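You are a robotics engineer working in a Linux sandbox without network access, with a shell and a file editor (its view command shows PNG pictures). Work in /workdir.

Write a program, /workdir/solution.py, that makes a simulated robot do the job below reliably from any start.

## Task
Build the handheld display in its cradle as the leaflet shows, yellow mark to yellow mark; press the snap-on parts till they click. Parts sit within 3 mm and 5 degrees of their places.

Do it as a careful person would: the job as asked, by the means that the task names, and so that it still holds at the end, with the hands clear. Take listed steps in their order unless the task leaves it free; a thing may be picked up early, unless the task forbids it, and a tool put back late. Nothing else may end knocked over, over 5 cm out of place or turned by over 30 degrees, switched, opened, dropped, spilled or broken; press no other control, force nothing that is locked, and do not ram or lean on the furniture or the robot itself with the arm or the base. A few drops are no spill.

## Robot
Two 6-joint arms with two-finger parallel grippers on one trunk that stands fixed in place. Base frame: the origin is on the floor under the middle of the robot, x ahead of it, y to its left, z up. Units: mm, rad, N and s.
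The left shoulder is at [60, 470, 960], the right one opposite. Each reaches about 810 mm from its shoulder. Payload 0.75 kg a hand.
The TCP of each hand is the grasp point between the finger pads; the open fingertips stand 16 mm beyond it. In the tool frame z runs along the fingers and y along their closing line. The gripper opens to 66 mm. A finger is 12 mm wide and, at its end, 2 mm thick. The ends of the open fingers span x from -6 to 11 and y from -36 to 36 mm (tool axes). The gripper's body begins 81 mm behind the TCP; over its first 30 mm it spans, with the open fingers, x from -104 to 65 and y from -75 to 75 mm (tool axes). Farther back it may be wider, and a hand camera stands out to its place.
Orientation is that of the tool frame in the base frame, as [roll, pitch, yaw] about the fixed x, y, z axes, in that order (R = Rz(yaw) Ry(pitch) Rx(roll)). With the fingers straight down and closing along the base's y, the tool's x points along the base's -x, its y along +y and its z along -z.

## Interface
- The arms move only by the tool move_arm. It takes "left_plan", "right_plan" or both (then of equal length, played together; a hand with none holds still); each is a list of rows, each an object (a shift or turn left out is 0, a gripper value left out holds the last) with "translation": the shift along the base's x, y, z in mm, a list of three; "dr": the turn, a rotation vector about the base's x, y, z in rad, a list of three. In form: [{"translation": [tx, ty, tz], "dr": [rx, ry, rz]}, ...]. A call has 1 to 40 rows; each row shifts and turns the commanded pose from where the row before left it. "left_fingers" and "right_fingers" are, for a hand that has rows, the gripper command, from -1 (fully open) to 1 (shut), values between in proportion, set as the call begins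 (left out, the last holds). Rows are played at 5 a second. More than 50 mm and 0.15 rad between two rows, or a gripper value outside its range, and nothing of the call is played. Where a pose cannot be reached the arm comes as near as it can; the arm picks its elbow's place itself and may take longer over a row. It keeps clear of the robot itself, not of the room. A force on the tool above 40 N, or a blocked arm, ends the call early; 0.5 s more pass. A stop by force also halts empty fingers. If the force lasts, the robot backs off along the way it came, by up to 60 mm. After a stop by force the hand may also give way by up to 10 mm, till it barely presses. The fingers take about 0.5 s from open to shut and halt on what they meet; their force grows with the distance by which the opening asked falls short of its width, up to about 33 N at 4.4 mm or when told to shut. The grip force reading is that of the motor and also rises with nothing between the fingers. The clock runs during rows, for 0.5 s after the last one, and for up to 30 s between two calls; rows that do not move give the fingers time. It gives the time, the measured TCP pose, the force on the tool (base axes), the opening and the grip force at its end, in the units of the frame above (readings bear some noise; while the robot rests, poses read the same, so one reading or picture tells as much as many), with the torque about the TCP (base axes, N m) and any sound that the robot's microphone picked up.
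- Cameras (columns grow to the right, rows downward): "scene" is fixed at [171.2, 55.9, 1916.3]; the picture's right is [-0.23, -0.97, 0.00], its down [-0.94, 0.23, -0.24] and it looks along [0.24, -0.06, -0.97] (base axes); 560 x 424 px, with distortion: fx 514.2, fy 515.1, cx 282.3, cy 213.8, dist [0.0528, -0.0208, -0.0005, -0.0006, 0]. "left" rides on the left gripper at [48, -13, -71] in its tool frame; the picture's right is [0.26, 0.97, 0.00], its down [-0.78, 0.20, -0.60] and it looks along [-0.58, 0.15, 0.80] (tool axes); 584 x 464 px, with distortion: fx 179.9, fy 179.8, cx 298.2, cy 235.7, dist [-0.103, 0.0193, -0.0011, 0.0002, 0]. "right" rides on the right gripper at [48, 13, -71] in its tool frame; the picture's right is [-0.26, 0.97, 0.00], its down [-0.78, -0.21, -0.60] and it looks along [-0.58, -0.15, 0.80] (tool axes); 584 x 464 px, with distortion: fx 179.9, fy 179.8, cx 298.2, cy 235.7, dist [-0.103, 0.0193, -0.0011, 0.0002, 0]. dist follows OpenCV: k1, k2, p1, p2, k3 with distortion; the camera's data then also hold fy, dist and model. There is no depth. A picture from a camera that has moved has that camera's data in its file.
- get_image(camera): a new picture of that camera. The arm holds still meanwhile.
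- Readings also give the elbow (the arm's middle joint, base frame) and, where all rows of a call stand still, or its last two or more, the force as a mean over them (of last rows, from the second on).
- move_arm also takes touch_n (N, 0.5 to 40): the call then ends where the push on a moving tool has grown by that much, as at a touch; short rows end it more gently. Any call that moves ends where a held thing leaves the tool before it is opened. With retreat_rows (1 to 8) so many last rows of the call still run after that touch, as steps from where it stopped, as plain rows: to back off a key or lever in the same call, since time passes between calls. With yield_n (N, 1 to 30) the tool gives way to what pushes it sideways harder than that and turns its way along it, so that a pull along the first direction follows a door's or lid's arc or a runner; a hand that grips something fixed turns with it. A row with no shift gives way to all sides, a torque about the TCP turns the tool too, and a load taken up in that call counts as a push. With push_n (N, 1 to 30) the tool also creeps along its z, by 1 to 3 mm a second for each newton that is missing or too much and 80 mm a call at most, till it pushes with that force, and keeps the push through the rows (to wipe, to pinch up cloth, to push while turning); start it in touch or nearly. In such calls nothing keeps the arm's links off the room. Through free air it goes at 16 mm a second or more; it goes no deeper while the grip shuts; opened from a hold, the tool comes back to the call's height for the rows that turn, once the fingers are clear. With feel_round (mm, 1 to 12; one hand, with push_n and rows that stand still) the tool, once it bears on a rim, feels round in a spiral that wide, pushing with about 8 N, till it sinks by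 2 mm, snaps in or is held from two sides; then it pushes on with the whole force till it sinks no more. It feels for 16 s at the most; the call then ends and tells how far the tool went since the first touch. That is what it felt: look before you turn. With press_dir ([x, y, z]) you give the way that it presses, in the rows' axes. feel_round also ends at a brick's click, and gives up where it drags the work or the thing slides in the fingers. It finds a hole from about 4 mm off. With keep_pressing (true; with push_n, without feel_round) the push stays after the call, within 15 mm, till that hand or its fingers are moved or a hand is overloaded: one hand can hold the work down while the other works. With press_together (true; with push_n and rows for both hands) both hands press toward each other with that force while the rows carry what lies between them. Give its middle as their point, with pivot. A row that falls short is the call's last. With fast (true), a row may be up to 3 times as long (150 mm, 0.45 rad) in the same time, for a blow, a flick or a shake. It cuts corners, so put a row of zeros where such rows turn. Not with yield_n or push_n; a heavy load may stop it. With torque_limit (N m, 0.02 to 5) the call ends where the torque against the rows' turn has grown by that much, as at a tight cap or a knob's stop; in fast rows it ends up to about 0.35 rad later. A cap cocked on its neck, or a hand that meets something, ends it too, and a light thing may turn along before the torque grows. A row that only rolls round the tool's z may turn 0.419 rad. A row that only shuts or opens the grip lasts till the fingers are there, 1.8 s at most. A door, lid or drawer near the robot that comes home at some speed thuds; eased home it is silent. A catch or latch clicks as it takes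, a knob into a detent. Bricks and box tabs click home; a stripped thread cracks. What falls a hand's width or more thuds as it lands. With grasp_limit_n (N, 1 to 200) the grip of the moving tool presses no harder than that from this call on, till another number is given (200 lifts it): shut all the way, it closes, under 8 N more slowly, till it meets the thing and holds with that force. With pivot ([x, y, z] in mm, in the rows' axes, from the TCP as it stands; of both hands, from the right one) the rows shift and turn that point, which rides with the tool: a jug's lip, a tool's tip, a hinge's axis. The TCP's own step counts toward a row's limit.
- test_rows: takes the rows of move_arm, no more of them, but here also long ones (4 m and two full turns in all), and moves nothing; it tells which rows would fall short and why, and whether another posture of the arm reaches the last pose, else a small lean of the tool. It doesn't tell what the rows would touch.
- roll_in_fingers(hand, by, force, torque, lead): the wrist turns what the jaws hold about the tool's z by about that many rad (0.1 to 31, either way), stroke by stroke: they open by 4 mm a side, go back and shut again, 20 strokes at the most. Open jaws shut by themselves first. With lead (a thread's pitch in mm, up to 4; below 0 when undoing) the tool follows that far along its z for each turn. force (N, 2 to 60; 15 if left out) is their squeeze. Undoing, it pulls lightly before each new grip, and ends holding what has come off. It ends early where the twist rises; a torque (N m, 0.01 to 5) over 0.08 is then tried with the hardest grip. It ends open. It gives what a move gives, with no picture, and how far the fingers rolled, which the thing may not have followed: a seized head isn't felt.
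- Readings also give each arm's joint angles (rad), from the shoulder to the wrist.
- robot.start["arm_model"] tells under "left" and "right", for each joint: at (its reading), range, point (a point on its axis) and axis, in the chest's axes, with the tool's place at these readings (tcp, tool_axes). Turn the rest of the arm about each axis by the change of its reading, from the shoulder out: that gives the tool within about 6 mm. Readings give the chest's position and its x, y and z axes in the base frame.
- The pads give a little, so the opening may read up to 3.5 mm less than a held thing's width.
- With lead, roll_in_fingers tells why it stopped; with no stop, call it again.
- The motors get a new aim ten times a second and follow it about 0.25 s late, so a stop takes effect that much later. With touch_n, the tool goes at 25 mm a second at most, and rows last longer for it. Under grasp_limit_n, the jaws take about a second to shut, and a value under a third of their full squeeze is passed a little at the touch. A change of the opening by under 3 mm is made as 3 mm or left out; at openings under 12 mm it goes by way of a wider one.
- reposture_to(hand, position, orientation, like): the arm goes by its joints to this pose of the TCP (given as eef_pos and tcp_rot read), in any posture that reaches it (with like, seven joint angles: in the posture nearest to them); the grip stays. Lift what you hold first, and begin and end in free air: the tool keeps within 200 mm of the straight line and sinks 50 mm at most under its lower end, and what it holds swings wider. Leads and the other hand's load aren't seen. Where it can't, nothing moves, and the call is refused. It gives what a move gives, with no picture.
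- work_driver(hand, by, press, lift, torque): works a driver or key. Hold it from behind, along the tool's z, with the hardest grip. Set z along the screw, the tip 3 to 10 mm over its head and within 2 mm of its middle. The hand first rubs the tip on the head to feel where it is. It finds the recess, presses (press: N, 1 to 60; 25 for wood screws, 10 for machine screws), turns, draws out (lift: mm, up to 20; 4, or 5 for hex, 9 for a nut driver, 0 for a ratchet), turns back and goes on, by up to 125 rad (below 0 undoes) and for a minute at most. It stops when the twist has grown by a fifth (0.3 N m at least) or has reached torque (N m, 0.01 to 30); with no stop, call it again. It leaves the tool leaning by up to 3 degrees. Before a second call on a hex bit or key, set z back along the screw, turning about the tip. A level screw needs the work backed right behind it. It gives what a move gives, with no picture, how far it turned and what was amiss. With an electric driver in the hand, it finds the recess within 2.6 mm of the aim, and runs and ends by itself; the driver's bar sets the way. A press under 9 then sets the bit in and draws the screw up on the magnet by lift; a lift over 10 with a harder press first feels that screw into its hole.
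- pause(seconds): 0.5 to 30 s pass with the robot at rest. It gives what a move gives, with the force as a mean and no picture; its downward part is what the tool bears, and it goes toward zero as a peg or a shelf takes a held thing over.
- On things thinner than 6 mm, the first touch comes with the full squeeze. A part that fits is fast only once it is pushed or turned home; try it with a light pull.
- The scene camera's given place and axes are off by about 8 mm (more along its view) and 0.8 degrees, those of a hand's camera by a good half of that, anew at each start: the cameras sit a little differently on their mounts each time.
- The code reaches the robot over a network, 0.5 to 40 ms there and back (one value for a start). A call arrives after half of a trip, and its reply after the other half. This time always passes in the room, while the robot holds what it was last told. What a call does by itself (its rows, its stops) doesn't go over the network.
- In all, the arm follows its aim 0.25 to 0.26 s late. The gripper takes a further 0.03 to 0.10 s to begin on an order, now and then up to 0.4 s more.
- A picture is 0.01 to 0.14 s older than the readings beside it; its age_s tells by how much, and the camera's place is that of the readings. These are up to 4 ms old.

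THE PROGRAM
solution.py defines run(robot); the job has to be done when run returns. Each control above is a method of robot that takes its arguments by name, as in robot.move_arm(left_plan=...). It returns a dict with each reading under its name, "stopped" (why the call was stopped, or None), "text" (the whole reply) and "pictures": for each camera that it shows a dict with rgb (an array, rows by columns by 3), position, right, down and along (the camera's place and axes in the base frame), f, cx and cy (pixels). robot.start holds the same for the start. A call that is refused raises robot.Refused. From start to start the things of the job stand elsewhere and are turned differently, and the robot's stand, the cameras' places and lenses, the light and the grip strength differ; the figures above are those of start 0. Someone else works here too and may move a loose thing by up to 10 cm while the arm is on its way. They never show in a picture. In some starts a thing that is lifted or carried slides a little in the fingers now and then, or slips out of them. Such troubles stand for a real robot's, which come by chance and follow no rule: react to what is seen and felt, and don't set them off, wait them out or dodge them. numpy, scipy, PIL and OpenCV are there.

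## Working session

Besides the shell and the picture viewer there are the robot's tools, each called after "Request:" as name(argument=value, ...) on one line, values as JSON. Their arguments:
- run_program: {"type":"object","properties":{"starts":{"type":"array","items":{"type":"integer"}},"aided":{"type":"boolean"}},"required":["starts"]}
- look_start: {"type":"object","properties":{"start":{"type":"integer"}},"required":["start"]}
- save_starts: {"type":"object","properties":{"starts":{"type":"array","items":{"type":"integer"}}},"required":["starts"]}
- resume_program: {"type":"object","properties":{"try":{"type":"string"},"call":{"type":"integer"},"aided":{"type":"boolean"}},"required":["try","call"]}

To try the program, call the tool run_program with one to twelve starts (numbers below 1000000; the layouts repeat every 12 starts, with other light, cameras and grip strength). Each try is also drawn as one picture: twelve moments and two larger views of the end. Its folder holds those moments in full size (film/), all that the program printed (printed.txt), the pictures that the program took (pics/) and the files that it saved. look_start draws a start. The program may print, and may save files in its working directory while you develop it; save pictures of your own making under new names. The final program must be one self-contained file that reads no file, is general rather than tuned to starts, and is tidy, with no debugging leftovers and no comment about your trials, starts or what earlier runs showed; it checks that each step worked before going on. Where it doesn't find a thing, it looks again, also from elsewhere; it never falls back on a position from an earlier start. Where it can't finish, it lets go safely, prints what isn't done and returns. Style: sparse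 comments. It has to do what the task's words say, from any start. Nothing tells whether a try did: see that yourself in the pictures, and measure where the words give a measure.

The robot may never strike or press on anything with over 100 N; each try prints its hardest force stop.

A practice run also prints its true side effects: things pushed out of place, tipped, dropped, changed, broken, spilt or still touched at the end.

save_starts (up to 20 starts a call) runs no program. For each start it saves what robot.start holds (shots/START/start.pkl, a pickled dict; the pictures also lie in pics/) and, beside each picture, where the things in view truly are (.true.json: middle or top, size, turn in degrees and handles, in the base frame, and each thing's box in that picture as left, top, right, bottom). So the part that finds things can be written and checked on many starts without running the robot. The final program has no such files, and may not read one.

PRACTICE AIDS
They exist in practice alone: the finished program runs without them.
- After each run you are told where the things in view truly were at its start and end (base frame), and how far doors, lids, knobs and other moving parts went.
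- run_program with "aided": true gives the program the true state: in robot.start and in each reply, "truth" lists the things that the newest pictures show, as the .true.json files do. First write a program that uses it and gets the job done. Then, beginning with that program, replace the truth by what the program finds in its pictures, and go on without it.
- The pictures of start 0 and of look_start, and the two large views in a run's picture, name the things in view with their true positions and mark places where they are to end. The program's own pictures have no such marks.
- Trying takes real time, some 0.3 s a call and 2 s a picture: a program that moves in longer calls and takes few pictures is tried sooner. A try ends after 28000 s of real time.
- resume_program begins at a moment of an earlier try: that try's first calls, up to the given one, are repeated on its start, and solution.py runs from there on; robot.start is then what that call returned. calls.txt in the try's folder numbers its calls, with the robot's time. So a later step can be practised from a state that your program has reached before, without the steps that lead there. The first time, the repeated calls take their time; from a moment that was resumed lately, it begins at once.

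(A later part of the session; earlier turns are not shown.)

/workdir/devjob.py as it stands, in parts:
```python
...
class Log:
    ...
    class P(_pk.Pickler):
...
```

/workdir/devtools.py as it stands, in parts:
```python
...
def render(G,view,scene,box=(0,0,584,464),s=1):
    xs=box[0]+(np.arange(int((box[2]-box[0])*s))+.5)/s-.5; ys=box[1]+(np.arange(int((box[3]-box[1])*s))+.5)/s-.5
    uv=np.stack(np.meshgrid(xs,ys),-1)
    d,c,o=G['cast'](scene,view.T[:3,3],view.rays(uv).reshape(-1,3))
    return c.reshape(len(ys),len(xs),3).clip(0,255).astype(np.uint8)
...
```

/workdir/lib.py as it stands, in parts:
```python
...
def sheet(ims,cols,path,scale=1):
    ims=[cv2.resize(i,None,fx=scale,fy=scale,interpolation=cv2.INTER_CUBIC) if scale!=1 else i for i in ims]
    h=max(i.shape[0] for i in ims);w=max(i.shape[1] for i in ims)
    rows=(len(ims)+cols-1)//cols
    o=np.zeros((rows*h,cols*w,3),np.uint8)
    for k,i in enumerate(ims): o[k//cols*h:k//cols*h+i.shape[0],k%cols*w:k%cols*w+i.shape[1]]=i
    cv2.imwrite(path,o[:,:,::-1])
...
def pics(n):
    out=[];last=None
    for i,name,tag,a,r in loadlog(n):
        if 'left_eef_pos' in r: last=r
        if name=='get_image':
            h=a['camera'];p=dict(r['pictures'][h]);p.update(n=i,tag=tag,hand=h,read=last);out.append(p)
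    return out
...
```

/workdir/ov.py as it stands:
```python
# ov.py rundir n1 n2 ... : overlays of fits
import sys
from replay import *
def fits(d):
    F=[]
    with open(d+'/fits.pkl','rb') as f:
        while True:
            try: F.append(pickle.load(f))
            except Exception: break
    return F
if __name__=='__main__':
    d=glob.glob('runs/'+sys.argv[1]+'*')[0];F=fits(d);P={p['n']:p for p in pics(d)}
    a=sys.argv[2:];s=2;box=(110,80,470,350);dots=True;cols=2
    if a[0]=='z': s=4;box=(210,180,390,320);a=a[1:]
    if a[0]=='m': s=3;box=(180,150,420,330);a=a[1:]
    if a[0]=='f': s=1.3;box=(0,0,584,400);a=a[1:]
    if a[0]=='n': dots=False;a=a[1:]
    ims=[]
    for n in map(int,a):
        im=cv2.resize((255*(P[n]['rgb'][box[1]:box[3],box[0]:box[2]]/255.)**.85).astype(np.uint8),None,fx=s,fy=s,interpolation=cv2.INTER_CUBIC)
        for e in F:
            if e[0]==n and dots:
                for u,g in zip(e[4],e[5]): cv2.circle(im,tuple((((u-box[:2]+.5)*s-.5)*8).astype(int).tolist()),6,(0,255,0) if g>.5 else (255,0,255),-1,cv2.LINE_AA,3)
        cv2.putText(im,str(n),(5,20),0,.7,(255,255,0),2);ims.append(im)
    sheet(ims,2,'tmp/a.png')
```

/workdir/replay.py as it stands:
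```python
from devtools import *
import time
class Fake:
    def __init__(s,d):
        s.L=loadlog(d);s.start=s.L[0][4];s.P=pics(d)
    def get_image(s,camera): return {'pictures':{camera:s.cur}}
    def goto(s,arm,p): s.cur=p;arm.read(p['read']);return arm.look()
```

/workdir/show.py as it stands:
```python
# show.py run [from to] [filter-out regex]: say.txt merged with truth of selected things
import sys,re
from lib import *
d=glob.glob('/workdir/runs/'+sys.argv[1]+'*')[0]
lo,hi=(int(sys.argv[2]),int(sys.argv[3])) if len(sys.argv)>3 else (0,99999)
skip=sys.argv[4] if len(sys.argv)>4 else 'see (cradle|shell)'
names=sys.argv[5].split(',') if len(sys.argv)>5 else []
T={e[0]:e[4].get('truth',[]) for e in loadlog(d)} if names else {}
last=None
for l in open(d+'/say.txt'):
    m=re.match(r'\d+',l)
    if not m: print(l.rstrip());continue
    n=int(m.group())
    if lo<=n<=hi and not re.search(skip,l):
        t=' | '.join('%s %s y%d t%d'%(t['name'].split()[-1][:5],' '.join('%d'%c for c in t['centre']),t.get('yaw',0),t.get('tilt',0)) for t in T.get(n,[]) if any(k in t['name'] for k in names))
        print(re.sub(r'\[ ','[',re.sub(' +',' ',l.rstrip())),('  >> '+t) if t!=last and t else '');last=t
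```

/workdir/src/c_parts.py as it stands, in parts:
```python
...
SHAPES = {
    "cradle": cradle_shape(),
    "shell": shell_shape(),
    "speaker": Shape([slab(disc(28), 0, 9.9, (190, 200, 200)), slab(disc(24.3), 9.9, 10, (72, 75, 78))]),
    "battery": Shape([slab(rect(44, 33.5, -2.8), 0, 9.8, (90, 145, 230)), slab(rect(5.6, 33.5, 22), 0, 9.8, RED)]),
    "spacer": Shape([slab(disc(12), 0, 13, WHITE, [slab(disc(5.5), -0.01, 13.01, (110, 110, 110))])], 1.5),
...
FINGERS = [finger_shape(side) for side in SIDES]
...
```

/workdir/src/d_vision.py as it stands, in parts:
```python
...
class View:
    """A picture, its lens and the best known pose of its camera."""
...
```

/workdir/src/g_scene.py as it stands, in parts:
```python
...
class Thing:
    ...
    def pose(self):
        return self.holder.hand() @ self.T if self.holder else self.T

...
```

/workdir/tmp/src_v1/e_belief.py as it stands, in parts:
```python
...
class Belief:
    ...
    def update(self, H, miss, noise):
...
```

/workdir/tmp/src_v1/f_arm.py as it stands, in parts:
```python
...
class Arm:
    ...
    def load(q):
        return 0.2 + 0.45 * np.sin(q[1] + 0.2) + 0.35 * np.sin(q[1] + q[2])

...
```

```bash
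cd /workdir; for s in 109 110 111; do grep "^46 screen" runs/023_start$s/say.txt; done; python3 show.py 023_start110 486 540 'see (cradle|shell|board)' diffuser,frame;  python3 show.py 023_start109 470 540 'see (cradle|shell|board)' diffuser,frame; python3 show.py 023_start111 466 540 'see (cradle|shell|board)' diffuser,frame
```

```text
46 screen [520.8 234.4 757. ] -72 0.68 0.035
46 screen [519.6 238.8 757. ] -70 0.79 0.035
46 screen [469.  248.2 757. ] -107 0.65 0.026
486 nudge [-0.1 -0.3 1.6] F [-7. 1.8 2.9]   >> diffu 494 322 757 y-73 t0 | frame 501 10 776 y-89 t0
487 nudge [0.5 -0. 0.7] F [-5.3 0.7 2.8] 
488 nudge [0.5 -0.3 0.7] F [-2.4 1.5 4.1] 
489 nudge [-0.2 -0.6 -1. ] F [-5.3 0.7 3.6] 
490 gripped 39.6 4.5 [-3.5 0.4 3.1]   >> diffu 493 321 758 y-73 t0 | frame 501 10 776 y-89 t0
495 see frame OK 0.62 n67 s1 [-0.1 0. 0.4 -2.2 0.3 1.2]   >> diffu 415 -14 823 y-90 t0 | frame 501 10 776 y-89 t0
495 see diffuser OK 0.94 n62 s1 [-0.1 0. -0.3 1.7 2.3 -9. ] 
498 see frame NO 0.00 n0 s0 [0. 0. 0. 0. 0. 0.]   >> diffu 501 9 812 y-89 t0 | frame 501 10 776 y-89 t0
498 see diffuser OK 0.72 n62 s1 [-0.1 -0. -0.1 1.8 -16. -2.6] 
500 see frame OK 0.79 n32 s1 [0. -0.1 0.1 -0.3 -0.4 -2.5]   >> diffu 500 9 792 y-89 t0 | frame 501 10 776 y-89 t0
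500 see diffuser NO 0.30 n17 s0 [-0. -0.1 0.1 -0.3 -1. -7.5] 
500 hover [-0.6 0.6 13. 1.3 2.1 -3.2] 
500 nudge [-0.6 -0.6 12.7] F [0.9 0.3 2.5] 
501 nudge [0.1 1.3 9.2] F [-4.6 1.9 3.1]   >> diffu 501 11 789 y-89 t0 | frame 501 10 776 y-89 t0
502 nudge [0.6 1. 7.8] F [-0.2 1.2 2.4]   >> diffu 502 11 788 y-89 t0 | frame 501 10 776 y-89 t0
503 nudge [0.4 0.6 5.9] F [1.6 0.6 2.4]   >> diffu 501 10 786 y-89 t0 | frame 501 10 776 y-89 t0
504 nudge [0.4 0. 5.4] F [2.1 -1.7 2.8]   >> diffu 501 10 785 y-89 t0 | frame 501 10 776 y-89 t0
505 nudge [0.1 -0.3 2.8] F [-0.2 1. 2.5]   >> diffu 501 10 783 y-89 t0 | frame 501 10 776 y-89 t0
506 nudge [0.3 -0.8 2.3] F [-2.9 2.9 6.8]   >> diffu 501 9 782 y-89 t0 | frame 501 9 776 y-89 t1
507 see frame OK 0.64 n112 s2 [-0.6 -0.2 0.1 2.5 -0.7 -2.7] 
507 see diffuser OK 0.75 n39 s4 [0.3 -0.2 1.1 -2.7 25.4 2.4] 
507 down [-0.2 0.1 2.9 -4.7 10.5 1.2] 
511 see frame OK 0.61 n67 s0 [-0.2 0.1 0.3 -1.4 0. -1.7]   >> diffu 416 -15 825 y-89 t0 | frame 501 9 776 y-90 t0
511 see diffuser OK 0.94 n62 s0 [-0.1 0.1 -0.5 1.1 -6.9 -0. ] 
514 see frame NO 0.00 n0 s0 [0. 0. 0. 0. 0. 0.]   >> diffu 501 9 812 y-89 t0 | frame 501 9 776 y-90 t0
514 see diffuser OK 0.71 n63 s10 [-0.2 0.6 0.1 1.2 -26.6 -3.6] 
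516 see frame OK 0.88 n31 s1 [-0.1 0.1 0. 0.7 -0.8 -3.2]   >> diffu 501 10 790 y-89 t0 | frame 501 9 776 y-90 t0
516 see diffuser OK 0.64 n24 s3 [0. -0.2 -0. -1.6 15. 9.5] 
516 hover [0.9 0.6 10.7 2.1 -3.8 -0.8] 
516 nudge [-0.6 0.9 10.4] F [-5.1 3. 2.9] 
517 nudge [1.4 -1. 10.8] F [-8.9 7. 1.8]   >> diffu 503 8 790 y-89 t0 | frame 501 9 776 y-90 t0
518 nudge [1.2 0.3 7.3] F [3.7 -3.8 1.5]   >> diffu 502 10 787 y-89 t0 | frame 501 9 776 y-90 t0
519 nudge [0.5 0. 6.3] F [-5.4 5.5 2.3]   >> diffu 502 9 786 y-89 t0 | frame 501 9 776 y-90 t0
520 nudge [-0.1 -0.5 4.7] F [-9. 7.6 3.3]   >> diffu 501 9 784 y-89 t0 | frame 501 9 776 y-90 t0
521 nudge [0.4 -0.6 3.3] F [-7. 5.9 2.5]   >> diffu 502 9 783 y-89 t0 | frame 501 9 776 y-90 t0
522 nudge [0.4 -0.7 3.3] F [-7.3 5. 3.5] 
523 nudge [0.4 -0.8 3.2] F [-6.6 5.9 2.5] 
524 nudge [0.3 -0.8 2.8] F [4.6 -2.9 2.7]   >> diffu 501 9 782 y-89 t0 | frame 501 9 776 y-90 t0
525 nudge [0.8 -1.3 2.6] F [-11.6 7.8 4.1]   >> diffu 502 8 782 y-89 t0 | frame 502 9 776 y-90 t1
526 nudge [0.9 -1.7 1.5] F [5.9 -4.5 4.6]   >> diffu 502 8 781 y-89 t1 | frame 501 9 776 y-90 t1
527 nudge [0.5 -1.3 0.2] F [8. -6.9 5.7]   >> diffu 501 8 780 y-88 t2 | frame 501 9 776 y-89 t0
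528 see frame OK 0.59 n132 s1 [-0.4 0.1 -0.3 0.3 -1.2 2.1] 
528 see diffuser NO 0.00 n0 s0 [0. 0. 0. 0. 0. 0.] 
528 down [-0.7 -0.2 0.5 0.1 5.1 6.9] 
533 see frame OK 0.77 n145 s3 [0.2 1. 0.4 0.2 -0.3 -0.8]   >> diffu 500 8 781 y-93 t5 | frame 499 9 776 y-90 t0
533 see diffuser OK 0.88 n18 s4 [-0. -0.8 0.2 -0. -0.2 -8.7] 
533 left [-0. -0.7 0. -0. -0. -5.3] 
533 CHECKPOINT 11 
470 see frame NO 0.93 n11 s0 [0.2 -0.3 0.2 -0.1 -0.1 -0.1]   >> diffu 500 10 813 y-90 t1 | frame 501 10 776 y-90 t0
470 see diffuser OK 0.60 n56 s1 [-0. 0. -0.4 -2.1 -3.3 3.2] 
472 see frame OK 0.83 n28 s2 [0.3 -0.3 0.1 -0.3 0. -0.6]   >> diffu 501 10 793 y-90 t1 | frame 501 10 776 y-90 t0
472 see diffuser NO 0.03 n16 s0 [0. 0. 0. 0.1 0.2 -0.1] 
472 hover [-0.7 -0.2 13.4 -6.8 2.5 1.2] 
472 nudge [0.2 -0.6 13.1] F [0.6 -1.3 2.4] 
473 nudge [0. -0.9 11.4] F [2.9 -2.8 2.9]   >> diffu 501 9 791 y-90 t1 | frame 501 10 776 y-90 t0
474 nudge [0. -0.9 8.7] F [2.6 -2.3 2.8]   >> diffu 501 9 788 y-90 t1 | frame 501 10 776 y-90 t0
475 nudge [0.1 -0.4 5.7] F [2.9 -1.8 3.5]   >> diffu 501 10 785 y-90 t1 | frame 501 10 776 y-90 t0
476 nudge [0.4 0.3 3.5] F [2.5 -1. 3. ]   >> diffu 501 11 783 y-90 t1 | frame 501 10 776 y-90 t0
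477 nudge [0.6 0. 2.7] F [2.3 -1.4 4.6]   >> diffu 501 10 782 y-90 t1 | frame 501 10 776 y-90 t1
478 nudge [0.8 -0.2 2.4] F [4.6 -2.2 5.3] 
479 nudge [0.9 -0.2 2.1] F [0.4 -0.4 5.2]   >> diffu 502 10 782 y-90 t1 | frame 501 10 776 y-90 t2
480 nudge [0.9 -0.2 2.1] F [-1.6 1. 6.9]   >> diffu 502 10 782 y-90 t1 | frame 501 10 776 y-91 t2
481 see frame OK 0.55 n125 s4 [-0.1 -0.7 0.4 3. -0.5 -9.1] 
481 see diffuser OK 0.74 n62 s5 [0. -0.3 1.4 -2. 1.4 -4.7] 
481 down [0.3 -0.2 2.6 -14. 12.3 0.8] 
485 see frame OK 0.65 n57 s5 [0. 0.4 -0.1 -1.1 -0.2 -9.7]   >> diffu 416 -18 825 y-90 t0 | frame 501 10 776 y-91 t0
485 see diffuser OK 0.93 n62 s1 [0. 0.1 -0.5 3.6 8. 1.1] 
488 see frame NO 0.00 n2 s0 [0. 0. 0. 0. 0. 0.]   >> diffu 501 10 811 y-90 t0 | frame 501 10 776 y-91 t0
488 see diffuser OK 0.62 n50 s0 [0. 0. -0.2 -1.9 -2.2 1.2] 
490 see frame OK 0.86 n27 s3 [0.3 0.2 0.2 0.2 -0.5 -3.8]   >> diffu 501 9 794 y-90 t1 | frame 501 10 776 y-91 t0
490 see diffuser NO 0.59 n32 s0 [0. -0.1 -0.6 0.1 14. -0.2] 
490 hover [-1.2 -0.1 14.6 -6.6 6.3 3.4] 
490 nudge [0.1 -1.1 14.3] F [2.2 -0.8 1.9] 
491 nudge [0.4 -0.2 12.2] F [2.9 -2.1 3.1]   >> diffu 502 10 792 y-91 t1 | frame 501 10 776 y-91 t0
492 nudge [0.5 0. 9.5] F [3.1 -0.7 2.6]   >> diffu 502 10 789 y-91 t1 | frame 501 10 776 y-91 t0
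493 nudge [0.5 -0.2 7.2] F [3.1 -2. 2.9]   >> diffu 502 10 787 y-91 t1 | frame 501 10 776 y-91 t0
494 nudge [0.3 -0.1 4.6] F [1.9 -1.8 2.9]   >> diffu 501 10 784 y-91 t1 | frame 501 10 776 y-91 t0
495 nudge [0.6 -0.1 3.2] F [1.9 -1.8 3.1]   >> diffu 502 10 783 y-91 t1 | frame 501 10 776 y-91 t0
496 nudge [0.8 -0.3 2.4] F [2.9 -2. 3.8]   >> diffu 502 10 782 y-91 t1 | frame 502 10 776 y-91 t1
497 nudge [0.8 -0.3 1.2] F [4.3 -4.1 4.8]   >> diffu 502 10 781 y-91 t1 | frame 501 10 776 y-91 t0
498 nudge [0.7 -0.1 0.8] F [5.2 -1.9 5.7]   >> diffu 502 10 780 y-91 t1 | frame 501 10 776 y-91 t0
499 nudge [0.6 0.3 0.3] F [4.3 -3.5 4.8] 
500 see frame OK 0.58 n124 s1 [0.2 -0.1 0.1 -0.2 0.5 -8. ] 
500 see diffuser OK 0.81 n19 s3 [-0.6 0.1 -0.1 -0.3 -9.8 4.7] 
500 down [-0.3 -0.3 0.7 -11.4 10.1 9.5] 
505 see frame OK 0.74 n142 s4 [-0.1 1. 0.4 -0. -1.2 9.3]   >> diffu 501 10 779 y-90 t0 | frame 500 10 776 y-90 t0
505 see diffuser OK 0.94 n18 s0 [-0. -0.3 0. -0. 0.1 -0. ] 
505 left [0. -0.2 0. -0. 0. -0. ] 
505 CHECKPOINT 11 
466 see frame NO 0.93 n11 s0 [0.1 -0.2 0.2 -0.2 -0.1 -2.5]   >> diffu 498 12 809 y-90 t0 | frame 500 11 776 y-90 t0
466 see diffuser OK 0.61 n56 s0 [-0. -0. 0. -1.8 -1.4 0.6] 
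468 see frame OK 0.90 n31 s1 [0.1 -0.2 0.2 0.3 -0.4 1.1]   >> diffu 499 12 789 y-90 t0 | frame 500 11 776 y-90 t0
468 see diffuser NO 0.32 n30 s0 [0. -0.3 0.6 0.1 0.6 -2.4] 
468 hover [1.3 0.4 10.2 1. -8.2 0.7] 
468 nudge [-0.3 1.3 9.9] F [-10.7 7. 2.6] 
469 nudge [0.3 -0.4 8.8] F [-4.8 4.7 2.7]   >> diffu 500 10 788 y-90 t0 | frame 500 11 776 y-90 t0
470 nudge [-1. -0.8 6.3] F [-8.7 5.9 3.1]   >> diffu 499 10 786 y-90 t0 | frame 500 11 776 y-90 t0
471 nudge [-0.2 -0.9 5.2] F [-1.4 2. 2.1]   >> diffu 499 10 785 y-90 t0 | frame 500 11 776 y-90 t0
472 nudge [0.7 -0.1 5.4] F [-0.4 -0.1 3.1]   >> diffu 500 11 785 y-90 t0 | frame 500 11 776 y-90 t0
473 nudge [0.7 -0. 5.2] F [-1.5 0.6 3.3] 
474 nudge [0.9 0.2 5. ] F [-4. 2.1 1.4]   >> diffu 500 11 784 y-90 t0 | frame 500 11 776 y-90 t0
475 nudge [1.6 -0.5 4.1] F [2.6 -1.5 2.6]   >> diffu 501 10 784 y-90 t1 | frame 500 11 776 y-90 t0
476 nudge [1.5 -0.7 3.4] F [4.6 -1.9 3.8]   >> diffu 501 10 783 y-90 t1 | frame 500 11 776 y-90 t0
477 nudge [1.2 -1.4 2.8] F [7.2 -3.8 6.1]   >> diffu 501 10 782 y-90 t1 | frame 499 10 776 y-90 t1
478 nudge [1.1 -2. 2.1] F [10.4 -5.8 8.3]   >> diffu 500 9 782 y-90 t1 | frame 499 10 776 y-90 t2
479 see frame OK 0.59 n102 s4 [-0.6 0.6 0.6 -0.3 2.6 4.2]   >> diffu 500 9 782 y-90 t0 | frame 499 10 776 y-90 t2
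479 see diffuser OK 0.83 n32 s15 [0.4 -0.1 -0.3 1.6 -28.2 1.1] 
479 down [-0.7 -1.5 2.3 -6.8 6.5 6.8] 
483 see frame OK 0.72 n51 s6 [-0.5 -0. -0.1 0.1 -0.6 5.7]   >> diffu 417 -19 829 y-90 t1 | frame 499 10 776 y-89 t0
483 see diffuser OK 0.91 n64 s1 [-0.1 0.1 -0.3 -0.9 -18. 0.2] 
486 see frame NO 0.00 n0 s0 [0. 0. 0. 0. 0. 0.]   >> diffu 500 8 815 y-90 t1 | frame 499 10 776 y-89 t0
486 see diffuser OK 0.68 n64 s1 [-0.1 0.1 0.2 -3.3 -12.9 -0.1] 
488 see frame OK 0.82 n21 s2 [0.3 0. 0.3 0.5 0. 6.2]   >> diffu 498 10 792 y-90 t0 | frame 499 10 776 y-89 t0
488 see diffuser NO 0.31 n29 s0 [0. -0.1 0.1 -0.2 -4.9 -9.6] 
488 hover [0.4 0.8 12.4 4.3 -3.2 -8.1] 
488 nudge [-0.8 0.4 12.1] F [0.4 -0.6 4.2] 
489 nudge [-0.9 0.3 7.6] F [-3.2 3.2 3. ]   >> diffu 498 10 787 y-90 t0 | frame 499 10 776 y-89 t0
490 nudge [-0.6 -0.5 6.2] F [2.2 -2. 2.5]   >> diffu 498 9 786 y-90 t0 | frame 499 10 776 y-89 t0
491 nudge [-0.8 -0.3 5.2] F [1.3 -1.1 1.5]   >> diffu 498 9 785 y-90 t0 | frame 499 10 776 y-89 t0
492 nudge [-0.8 -0.1 5. ] F [0.7 -0.8 2.2]   >> diffu 498 10 785 y-90 t0 | frame 499 10 776 y-89 t0
493 nudge [-0.9 -0. 4.7] F [0.3 0.6 2.3]   >> diffu 498 10 784 y-90 t0 | frame 499 10 776 y-89 t0
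494 nudge [-1. 0.6 3.4] F [-1.9 1.4 3.3]   >> diffu 498 10 783 y-90 t0 | frame 499 10 776 y-89 t0
495 nudge [1.2 0.2 3. ] F [-12. 9. 2.3]   >> diffu 500 10 783 y-90 t0 | frame 500 10 776 y-91 t1
496 nudge [2.4 -0.8 3.3] F [-1.1 1.9 2.7]   >> diffu 501 9 783 y-90 t0 | frame 501 9 776 y-90 t0
497 nudge [1.4 -0.5 0.3] F [8.9 -5.4 4.5]   >> diffu 501 9 780 y-90 t0 | frame 501 9 776 y-90 t0
498 see frame OK 0.56 n132 s3 [-0.1 -0.9 -0.3 1.7 -0.9 -0.5] 
498 see diffuser OK 0.84 n32 s3 [-0.4 -0. -0.2 0. 7.8 -2.6] 
498 down [-0.6 -0.3 0.9 2.2 2.9 3.3] 
503 see frame OK 0.73 n146 s5 [0.6 1. 0.3 -0. -0.6 14.7]   >> diffu 499 10 779 y-89 t0 | frame 499 10 776 y-89 t0
503 see diffuser OK 0.94 n18 s4 [0. 1.1 -0.3 0.1 0.2 1.9] 
503 left [0. 0.9 -0. 0.1 0. 1.4] 
503 CHECKPOINT 11 
```

```bash
cd /workdir; python3 show.py 023_start110 160 251 'see (cradle|board)' | cut -c1-80 | awk '{printf "%s%s",$0,(NR%2?" | ":"\n")}'; python3 ov.py 023_start110 z 176 181 190 194 209 227
```

```text
161 see spacer OK 0.94 n32 s1 [0.8 -0.3 0.1 -0.1 -0.1 0.1]  | 163 see spacer OK 0.93 n32 s1 [-0.4 0.1 0.4 -0.5 -0.4 0. ] 
163 nudge [-1.7 -0. 13.6] F [-6. -0.6 2.2]  | 164 nudge [1.7 -0.1 12.6] F [-10.2 -0.1 2.2] 
165 nudge [1.3 -0. 10.3] F [-9.1 0.2 3.7]  | 166 nudge [1.4 0.3 8.3] F [-8.6 0.3 3.9] 
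167 nudge [1. 0.2 6.7] F [3.8 -0.5 2.1]  | 168 nudge [-0.1 0.2 3.4] F [-4.4 -0.3 3.2] 
169 nudge [0.6 -0.2 1.6] F [-2.2 0.2 4. ]  | 170 nudge [0.2 -0.1 0.3] F [-3.9 -0.1 3.4] 
171 gripped 10.4 17.6 [-3.7 -0.6 1.6]  | 176 see shell OK 0.53 n474 s1 [-0.2 0.1 0.1 -0.7 0.4 4.1] 
176 see spacer OK 0.60 n29 s1 [0.3 0.1 0.5 4.7 3.2 0. ]  | 179 see shell OK 0.42 n228 s12 [-2. -0.1 0.4 0.1 -0.6 0.5] 
179 see spacer NO 0.37 n32 s0 [3.9 -0.3 -0.4 17.6 26.1 -0.4]  | 181 see shell OK 0.37 n243 s7 [-1.4 -0.2 0.4 0.2 -0.1 0.2] 
181 see spacer NO 0.33 n32 s0 [4.1 -0. 0.8 4.4 34.5 -0. ]  | 181 hover [-0.6 1.8 29.3 9.6 8. 2.1] 
181 nudge [-1.8 -0.2 22.3] F [-2.7 -3.4 2.9]  | 182 nudge [1.2 0.9 20.6] F [-13.1 -13.8 1.6] 
183 nudge [1.3 0.4 19.2] F [5.2 6.1 1.1]  | 184 nudge [1.8 0.6 18.8] F [2.3 1.6 2. ] 
185 nudge [1.6 0.3 17.7] F [6. 5.2 1.2]  | 186 nudge [0.7 0.4 15.6] F [5.5 4.5 1.5] 
187 nudge [-0. -0.3 14. ] F [4.4 5.5 1. ]  | 188 nudge [0. -0.3 11.9] F [5.4 4.4 2.2] 
189 nudge [0.3 0.2 11.6] F [-14.6 -17.1 6.6]  | 190 see shell OK 0.44 n264 s5 [-1.4 -0.1 0.4 0.2 0.6 -3. ] 
190 see spacer NO 0.28 n23 s0 [-0.4 -0.1 -0.4 7.6 -7.6 -0. ]  | 190 down [-0.5 -0.3 18.5 9.6 7.3 3.3] 
194 see shell OK 0.53 n484 s2 [0.5 0. -0.1 -1.1 0.5 -1.1]  | 194 see spacer OK 0.62 n29 s3 [-0.3 0.1 0.4 4.3 18.6 0. ] 
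197 see shell OK 0.39 n212 s3 [-1. -0.1 0.2 0.1 -0.3 -1.3]  | 197 see spacer NO 0.19 n32 s0 [3.1 -0. -0.2 1.1 37.2 0.2] 
199 see shell OK 0.39 n226 s2 [-0.6 -0.2 0.3 0.2 0.2 -1.4]  | 199 see spacer NO 0.25 n32 s0 [3.3 -0.2 -0.3 7.8 41.5 0. ] 
199 hover [1.3 0.5 31.4 3.6 -1.1 2.5]  | 199 nudge [-0.1 1.4 24.4] F [2.6 2.9 3.6] 
200 nudge [0.3 -0.2 22. ] F [2.4 3.4 1.9]  | 201 nudge [0.7 -0.5 19.6] F [1. 2.7 2.8] 
202 nudge [0.2 -1.1 15.4] F [-2. -2.9 2.4]  | 203 nudge [1.2 -0.5 15.6] F [3.5 1.6 2.6] 
204 nudge [-0.1 0.4 15.1] F [2.4 1.6 2.7]  | 205 nudge [0.3 0.3 14.4] F [2.5 2. 2.5] 
206 nudge [0.5 0.7 13.1] F [1.8 0.2 4. ]  | 207 nudge [0.6 1.1 13.1] F [-1.7 -3.9 4.9] 
208 nudge [1.4 2.4 13.2] F [7.8 7.4 9.8]  | 209 see shell OK 0.41 n239 s2 [-0.8 0.2 0.3 0. 0.9 -2.9] 
209 see spacer NO 0.29 n30 s0 [0.4 0. -0.3 -4.4 -5.8 -0. ]  | 209 down [2.2 -0.5 20.1 0.8 -13.8 -6.3] 
213 see shell OK 0.52 n482 s3 [0.7 -0. -0.1 -0.8 -0.2 -0. ]  | 213 see spacer OK 0.52 n29 s1 [-0.2 -0. 0. 6.1 28.4 0. ] 
216 see shell OK 0.40 n211 s2 [-0.7 -0.2 0.2 0.2 -0.1 -1.3]  | 216 see spacer NO 0.22 n30 s0 [0.8 0.1 0.7 -7.8 6.8 0. ] 
218 see shell OK 0.39 n230 s0 [-0.2 -0.1 0.2 0.2 0.3 -1.4]  | 218 see spacer NO 0.31 n30 s0 [0.1 0.1 0.3 -6.4 1.2 -0. ] 
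218 hover [0.6 -0.5 30.6 1.5 4.5 -4. ]  | 218 nudge [0.7 0.5 23.6] F [1.9 1.9 2.9] 
219 nudge [0.7 0.9 22.5] F [3.4 2.2 2.2]  | 220 nudge [0.4 0.7 18.9] F [1.6 1.8 2.3] 
221 nudge [0.4 0.7 16.9] F [3.9 2.6 2.6]  | 222 nudge [0.2 0.7 16.5] F [2.2 2.6 2.5] 
223 nudge [-1.5 -1.1 12.4] F [5.5 5.1 2.4]  | 224 nudge [-0.3 -0.4 12. ] F [-12.4 -14.5 3.1] 
225 nudge [0.1 -0.3 11.8] F [-12.9 -15.2 5. ]  | 226 nudge [0.3 0.7 11.4] F [-15. -17.1 6.8] 
227 see shell OK 0.42 n244 s1 [-0.4 -0.2 0.2 0.2 0.7 -0.5]  | 227 see spacer NO 0.38 n24 s0 [0.2 -0. -0.5 2.1 5.8 -0. ] 
227 down [0.5 -0.3 18.4 3.5 9.8 -2.3]  | 231 see shell OK 0.53 n472 s3 [0.9 0.1 -0.1 -0.3 -0.4 -0. ] 
231 see spacer NO 0.53 n31 s80 [-1.1 0. 0.5 -4.3 93.6 -0.1]  | 234 see shell OK 0.37 n200 s3 [-0.7 -0.2 0. 0.2 -0.6 4.1] 
234 see spacer NO 0.36 n30 s0 [0.4 0.1 0.1 -6.6 6. -0. ]  | 236 see shell OK 0.38 n252 s1 [-0.3 -0.1 0.3 0.2 0.7 -4.3] 
236 see spacer NO 0.35 n30 s0 [0.1 0. -0.5 -5.3 18. 0. ]  | 236 hover [-2.7 1. 26.1 6.6 16.9 1.5] 
236 nudge [-1.6 -2.4 19.1] F [-6.1 -6.7 3.2]  | 237 nudge [0.9 0.9 18.9] F [-12.2 -12.4 2.1] 
238 nudge [1. 1.1 19. ] F [-1.9 -2. 1.8]  | 239 nudge [0.8 1. 18.3] F [4.9 3.6 1.3] 
240 nudge [0.8 0.9 17.4] F [3.9 5.2 1.5]  | 241 nudge [-0.6 -1. 13.6] F [6.2 6.5 0.4] 
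242 nudge [-0.6 -0.9 11.8] F [-11. -10.6 3.4]  | 243 nudge [-0.4 -0.8 8.1] F [-11.9 -12.3 2.5] 
244 nudge [0.8 -0.9 4.7] F [-12.3 -13.1 3.6]  | 245 nudge [1.2 -0.9 4.3] F [-16.6 -19.7 7.3] 
246 see shell OK 0.41 n272 s2 [-0.3 0.4 0.3 0. 1. -3.2]  | 246 see spacer NO 0.40 n23 s0 [0.2 0. -0.8 -1.2 4.2 0. ] 
246 down [-0.7 -0.9 11.2 8.9 22.5 4.9]  | 251 see shell OK 0.45 n540 s6 [1.3 -0.5 0.4 -0.2 -1.7 -2. ] 
251 see spacer OK 0.91 n14 s2 [-1.2 -0.4 -0. 0.3 -0.9 0.2]  | 251 left [-0.7 -0.2 0. 0.1 -0.3 -0. ] 
251 CHECKPOINT 4  | 251 spacer right [33. 45. 150.] 
```

View /workdir/tmp/a.png

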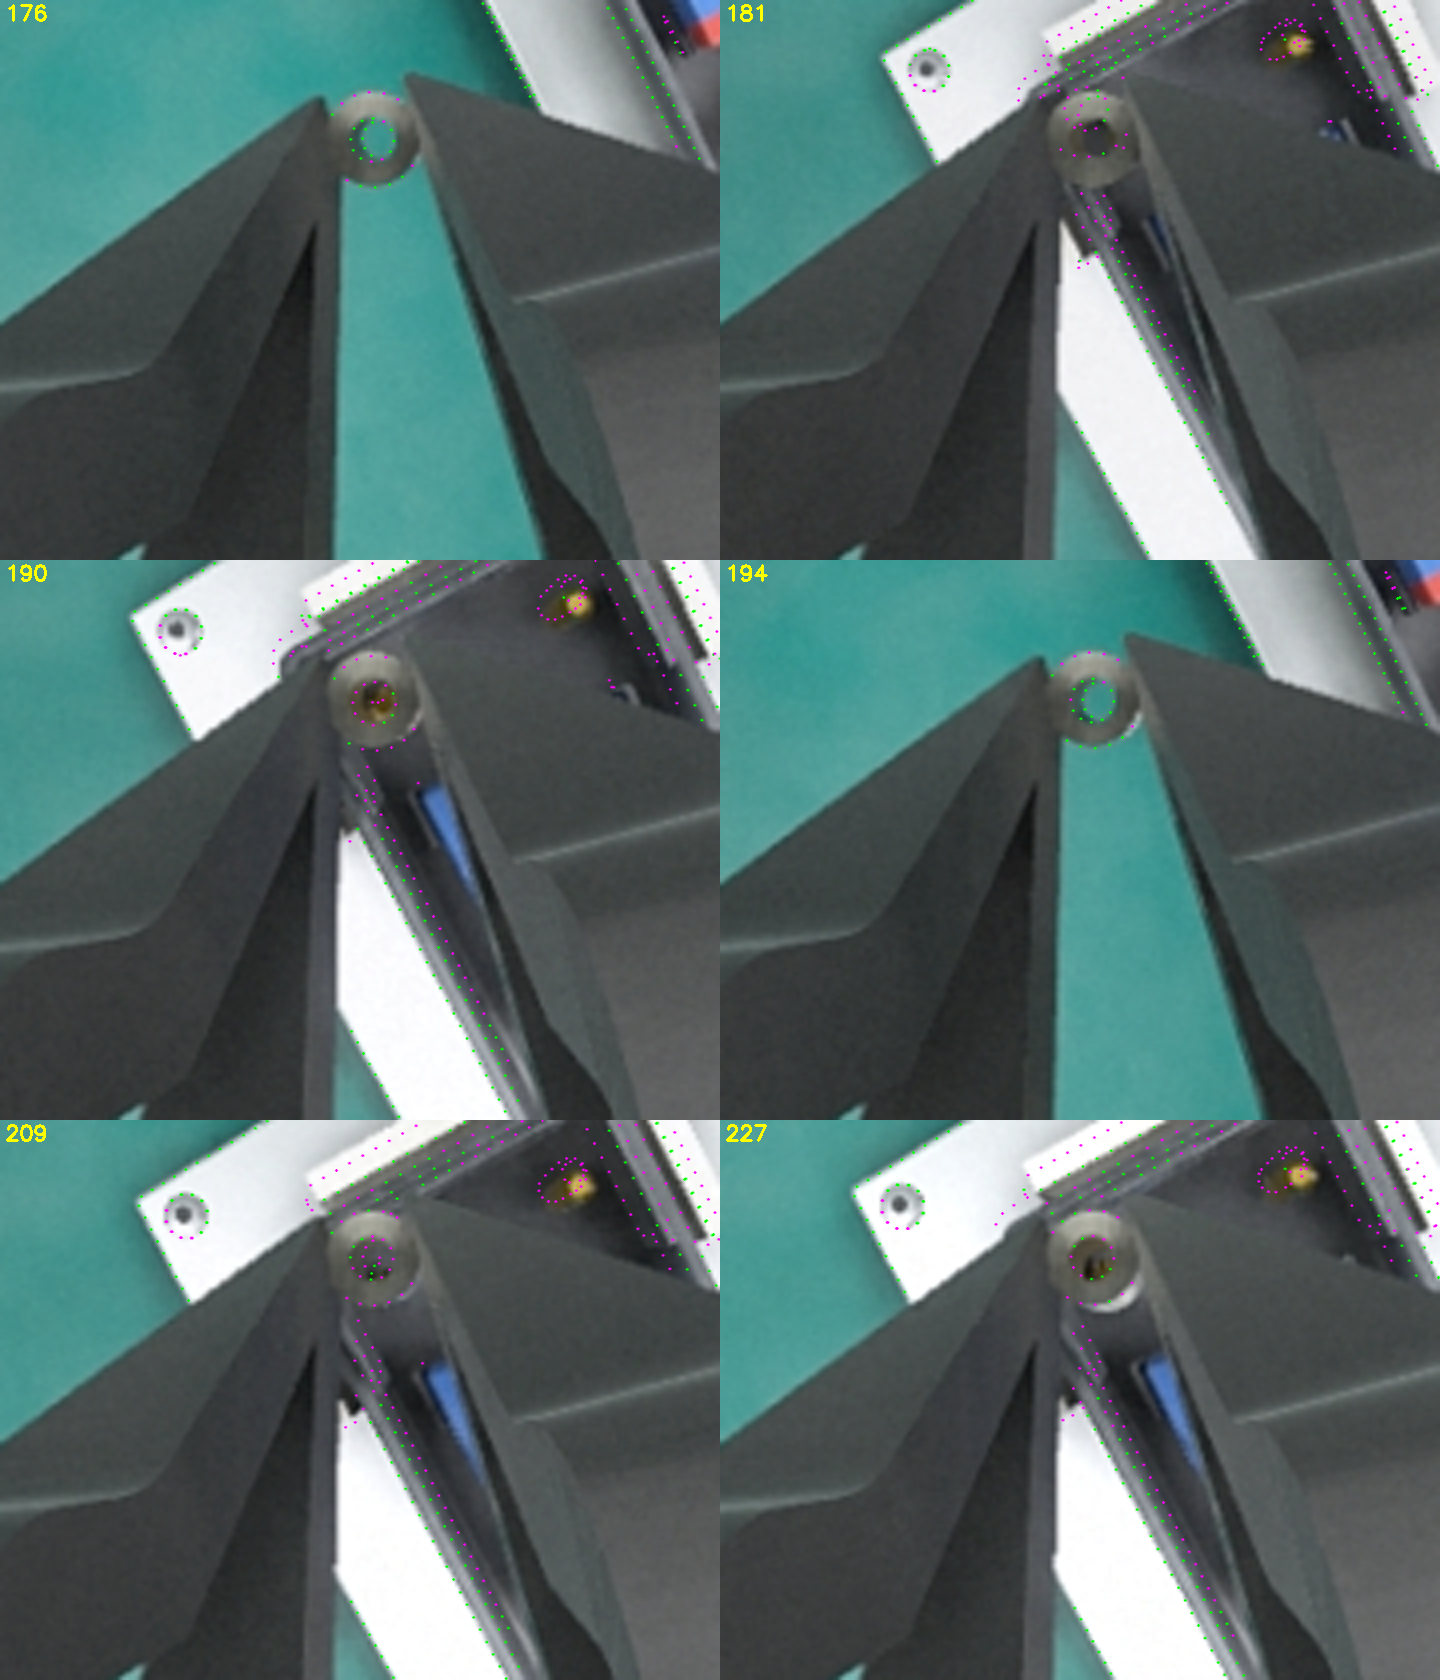

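```bash
cd /workdir; cat > cmp.py <<'E'
# cmp.py run scale x0 y0 x1 y1 calls...: picture | render, by logged fits
import sys
from replay import *
from ov import fits
G=load(*'abcdefg');globals().update({k:G[k] for k in ('View','Fit','SHAPES','FINGERS','pose','untwist','inv')})
d=glob.glob('runs/'+sys.argv[1]+'*')[0];P={p['n']:p for p in pics(d)};F=fits(d)
s=float(sys.argv[2]);box=tuple(map(int,sys.argv[3:7]));ims=[]
for N in map(int,sys.argv[7:]):
    E=[e for e in F if e[0]==N];v=View(P[N]);v.T=E[0][6]
    sc=[(SHAPES[e[2]],e[7]) for e in E]+[(s_,E[0][8]@pose((0,k*E[0][9]/2,0))) for k,s_ in zip((-1,1),FINGERS)]
    ims.append(cv2.resize((255*(P[N]['rgb'][box[1]:box[3],box[0]:box[2]]/255.)**.75).astype(np.uint8),None,fx=s,fy=s,interpolation=cv2.INTER_CUBIC))
    ims.append((255*(render(G,v,sc,box,s)/255.)**.75).astype(np.uint8))
sheet(ims,2,'tmp/a.png')
E
python3 cmp.py 023_start110 3 180 70 420 350 87 114
```

```text
Traceback (most recent call last):
  File "/workdir/cmp.py", line 9, in <module>
    E=[e for e in F if e[0]==N];v=View(P[N]);v.T=E[0][6]
                                       ~^^^
KeyError: 114
```

View /workdir/tmp/a.png

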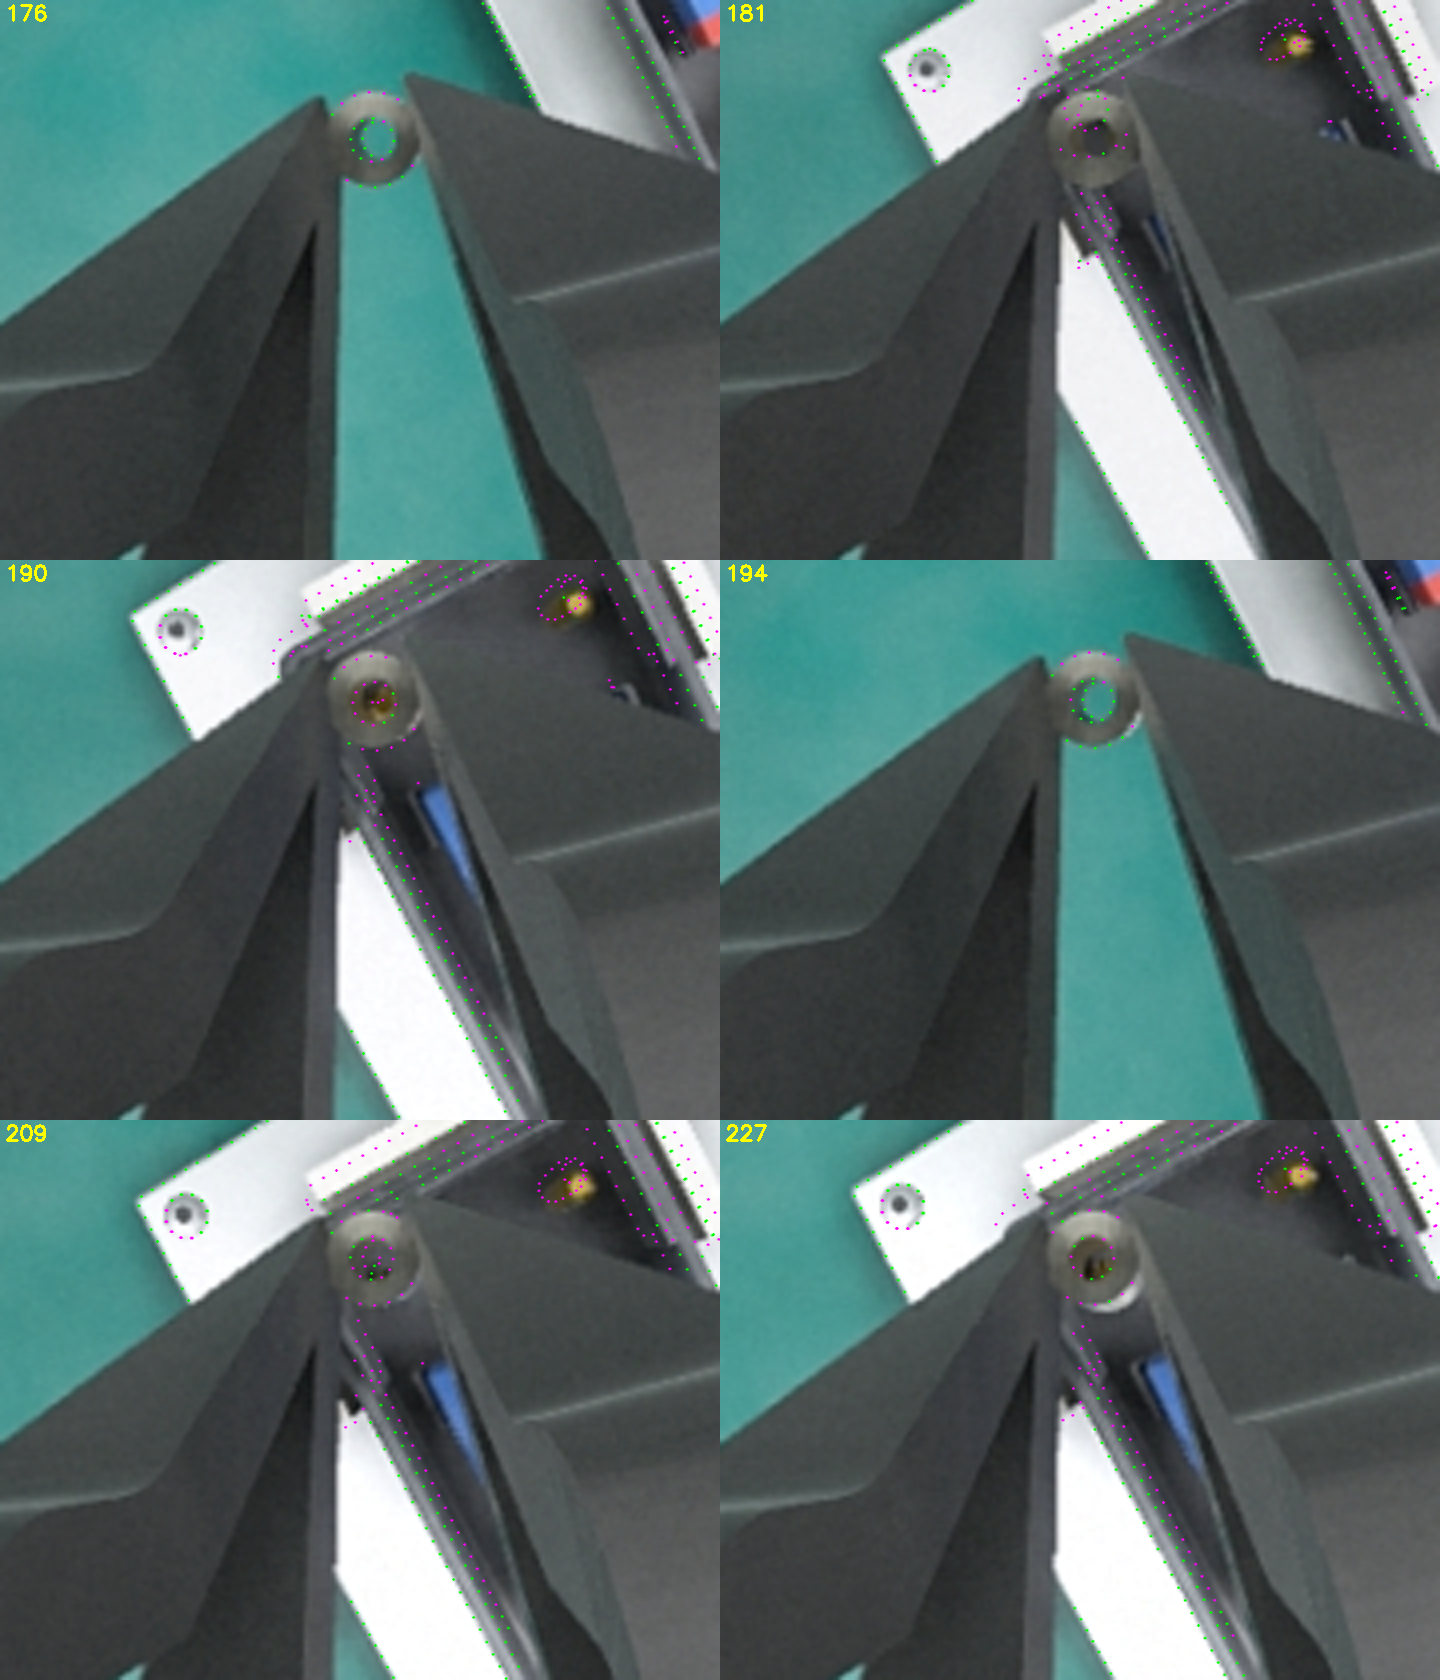

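```bash
cd /workdir; python3 cmp.py 023_start110 3 180 90 420 360 87 251 && echo ok
```

```text
ok
```

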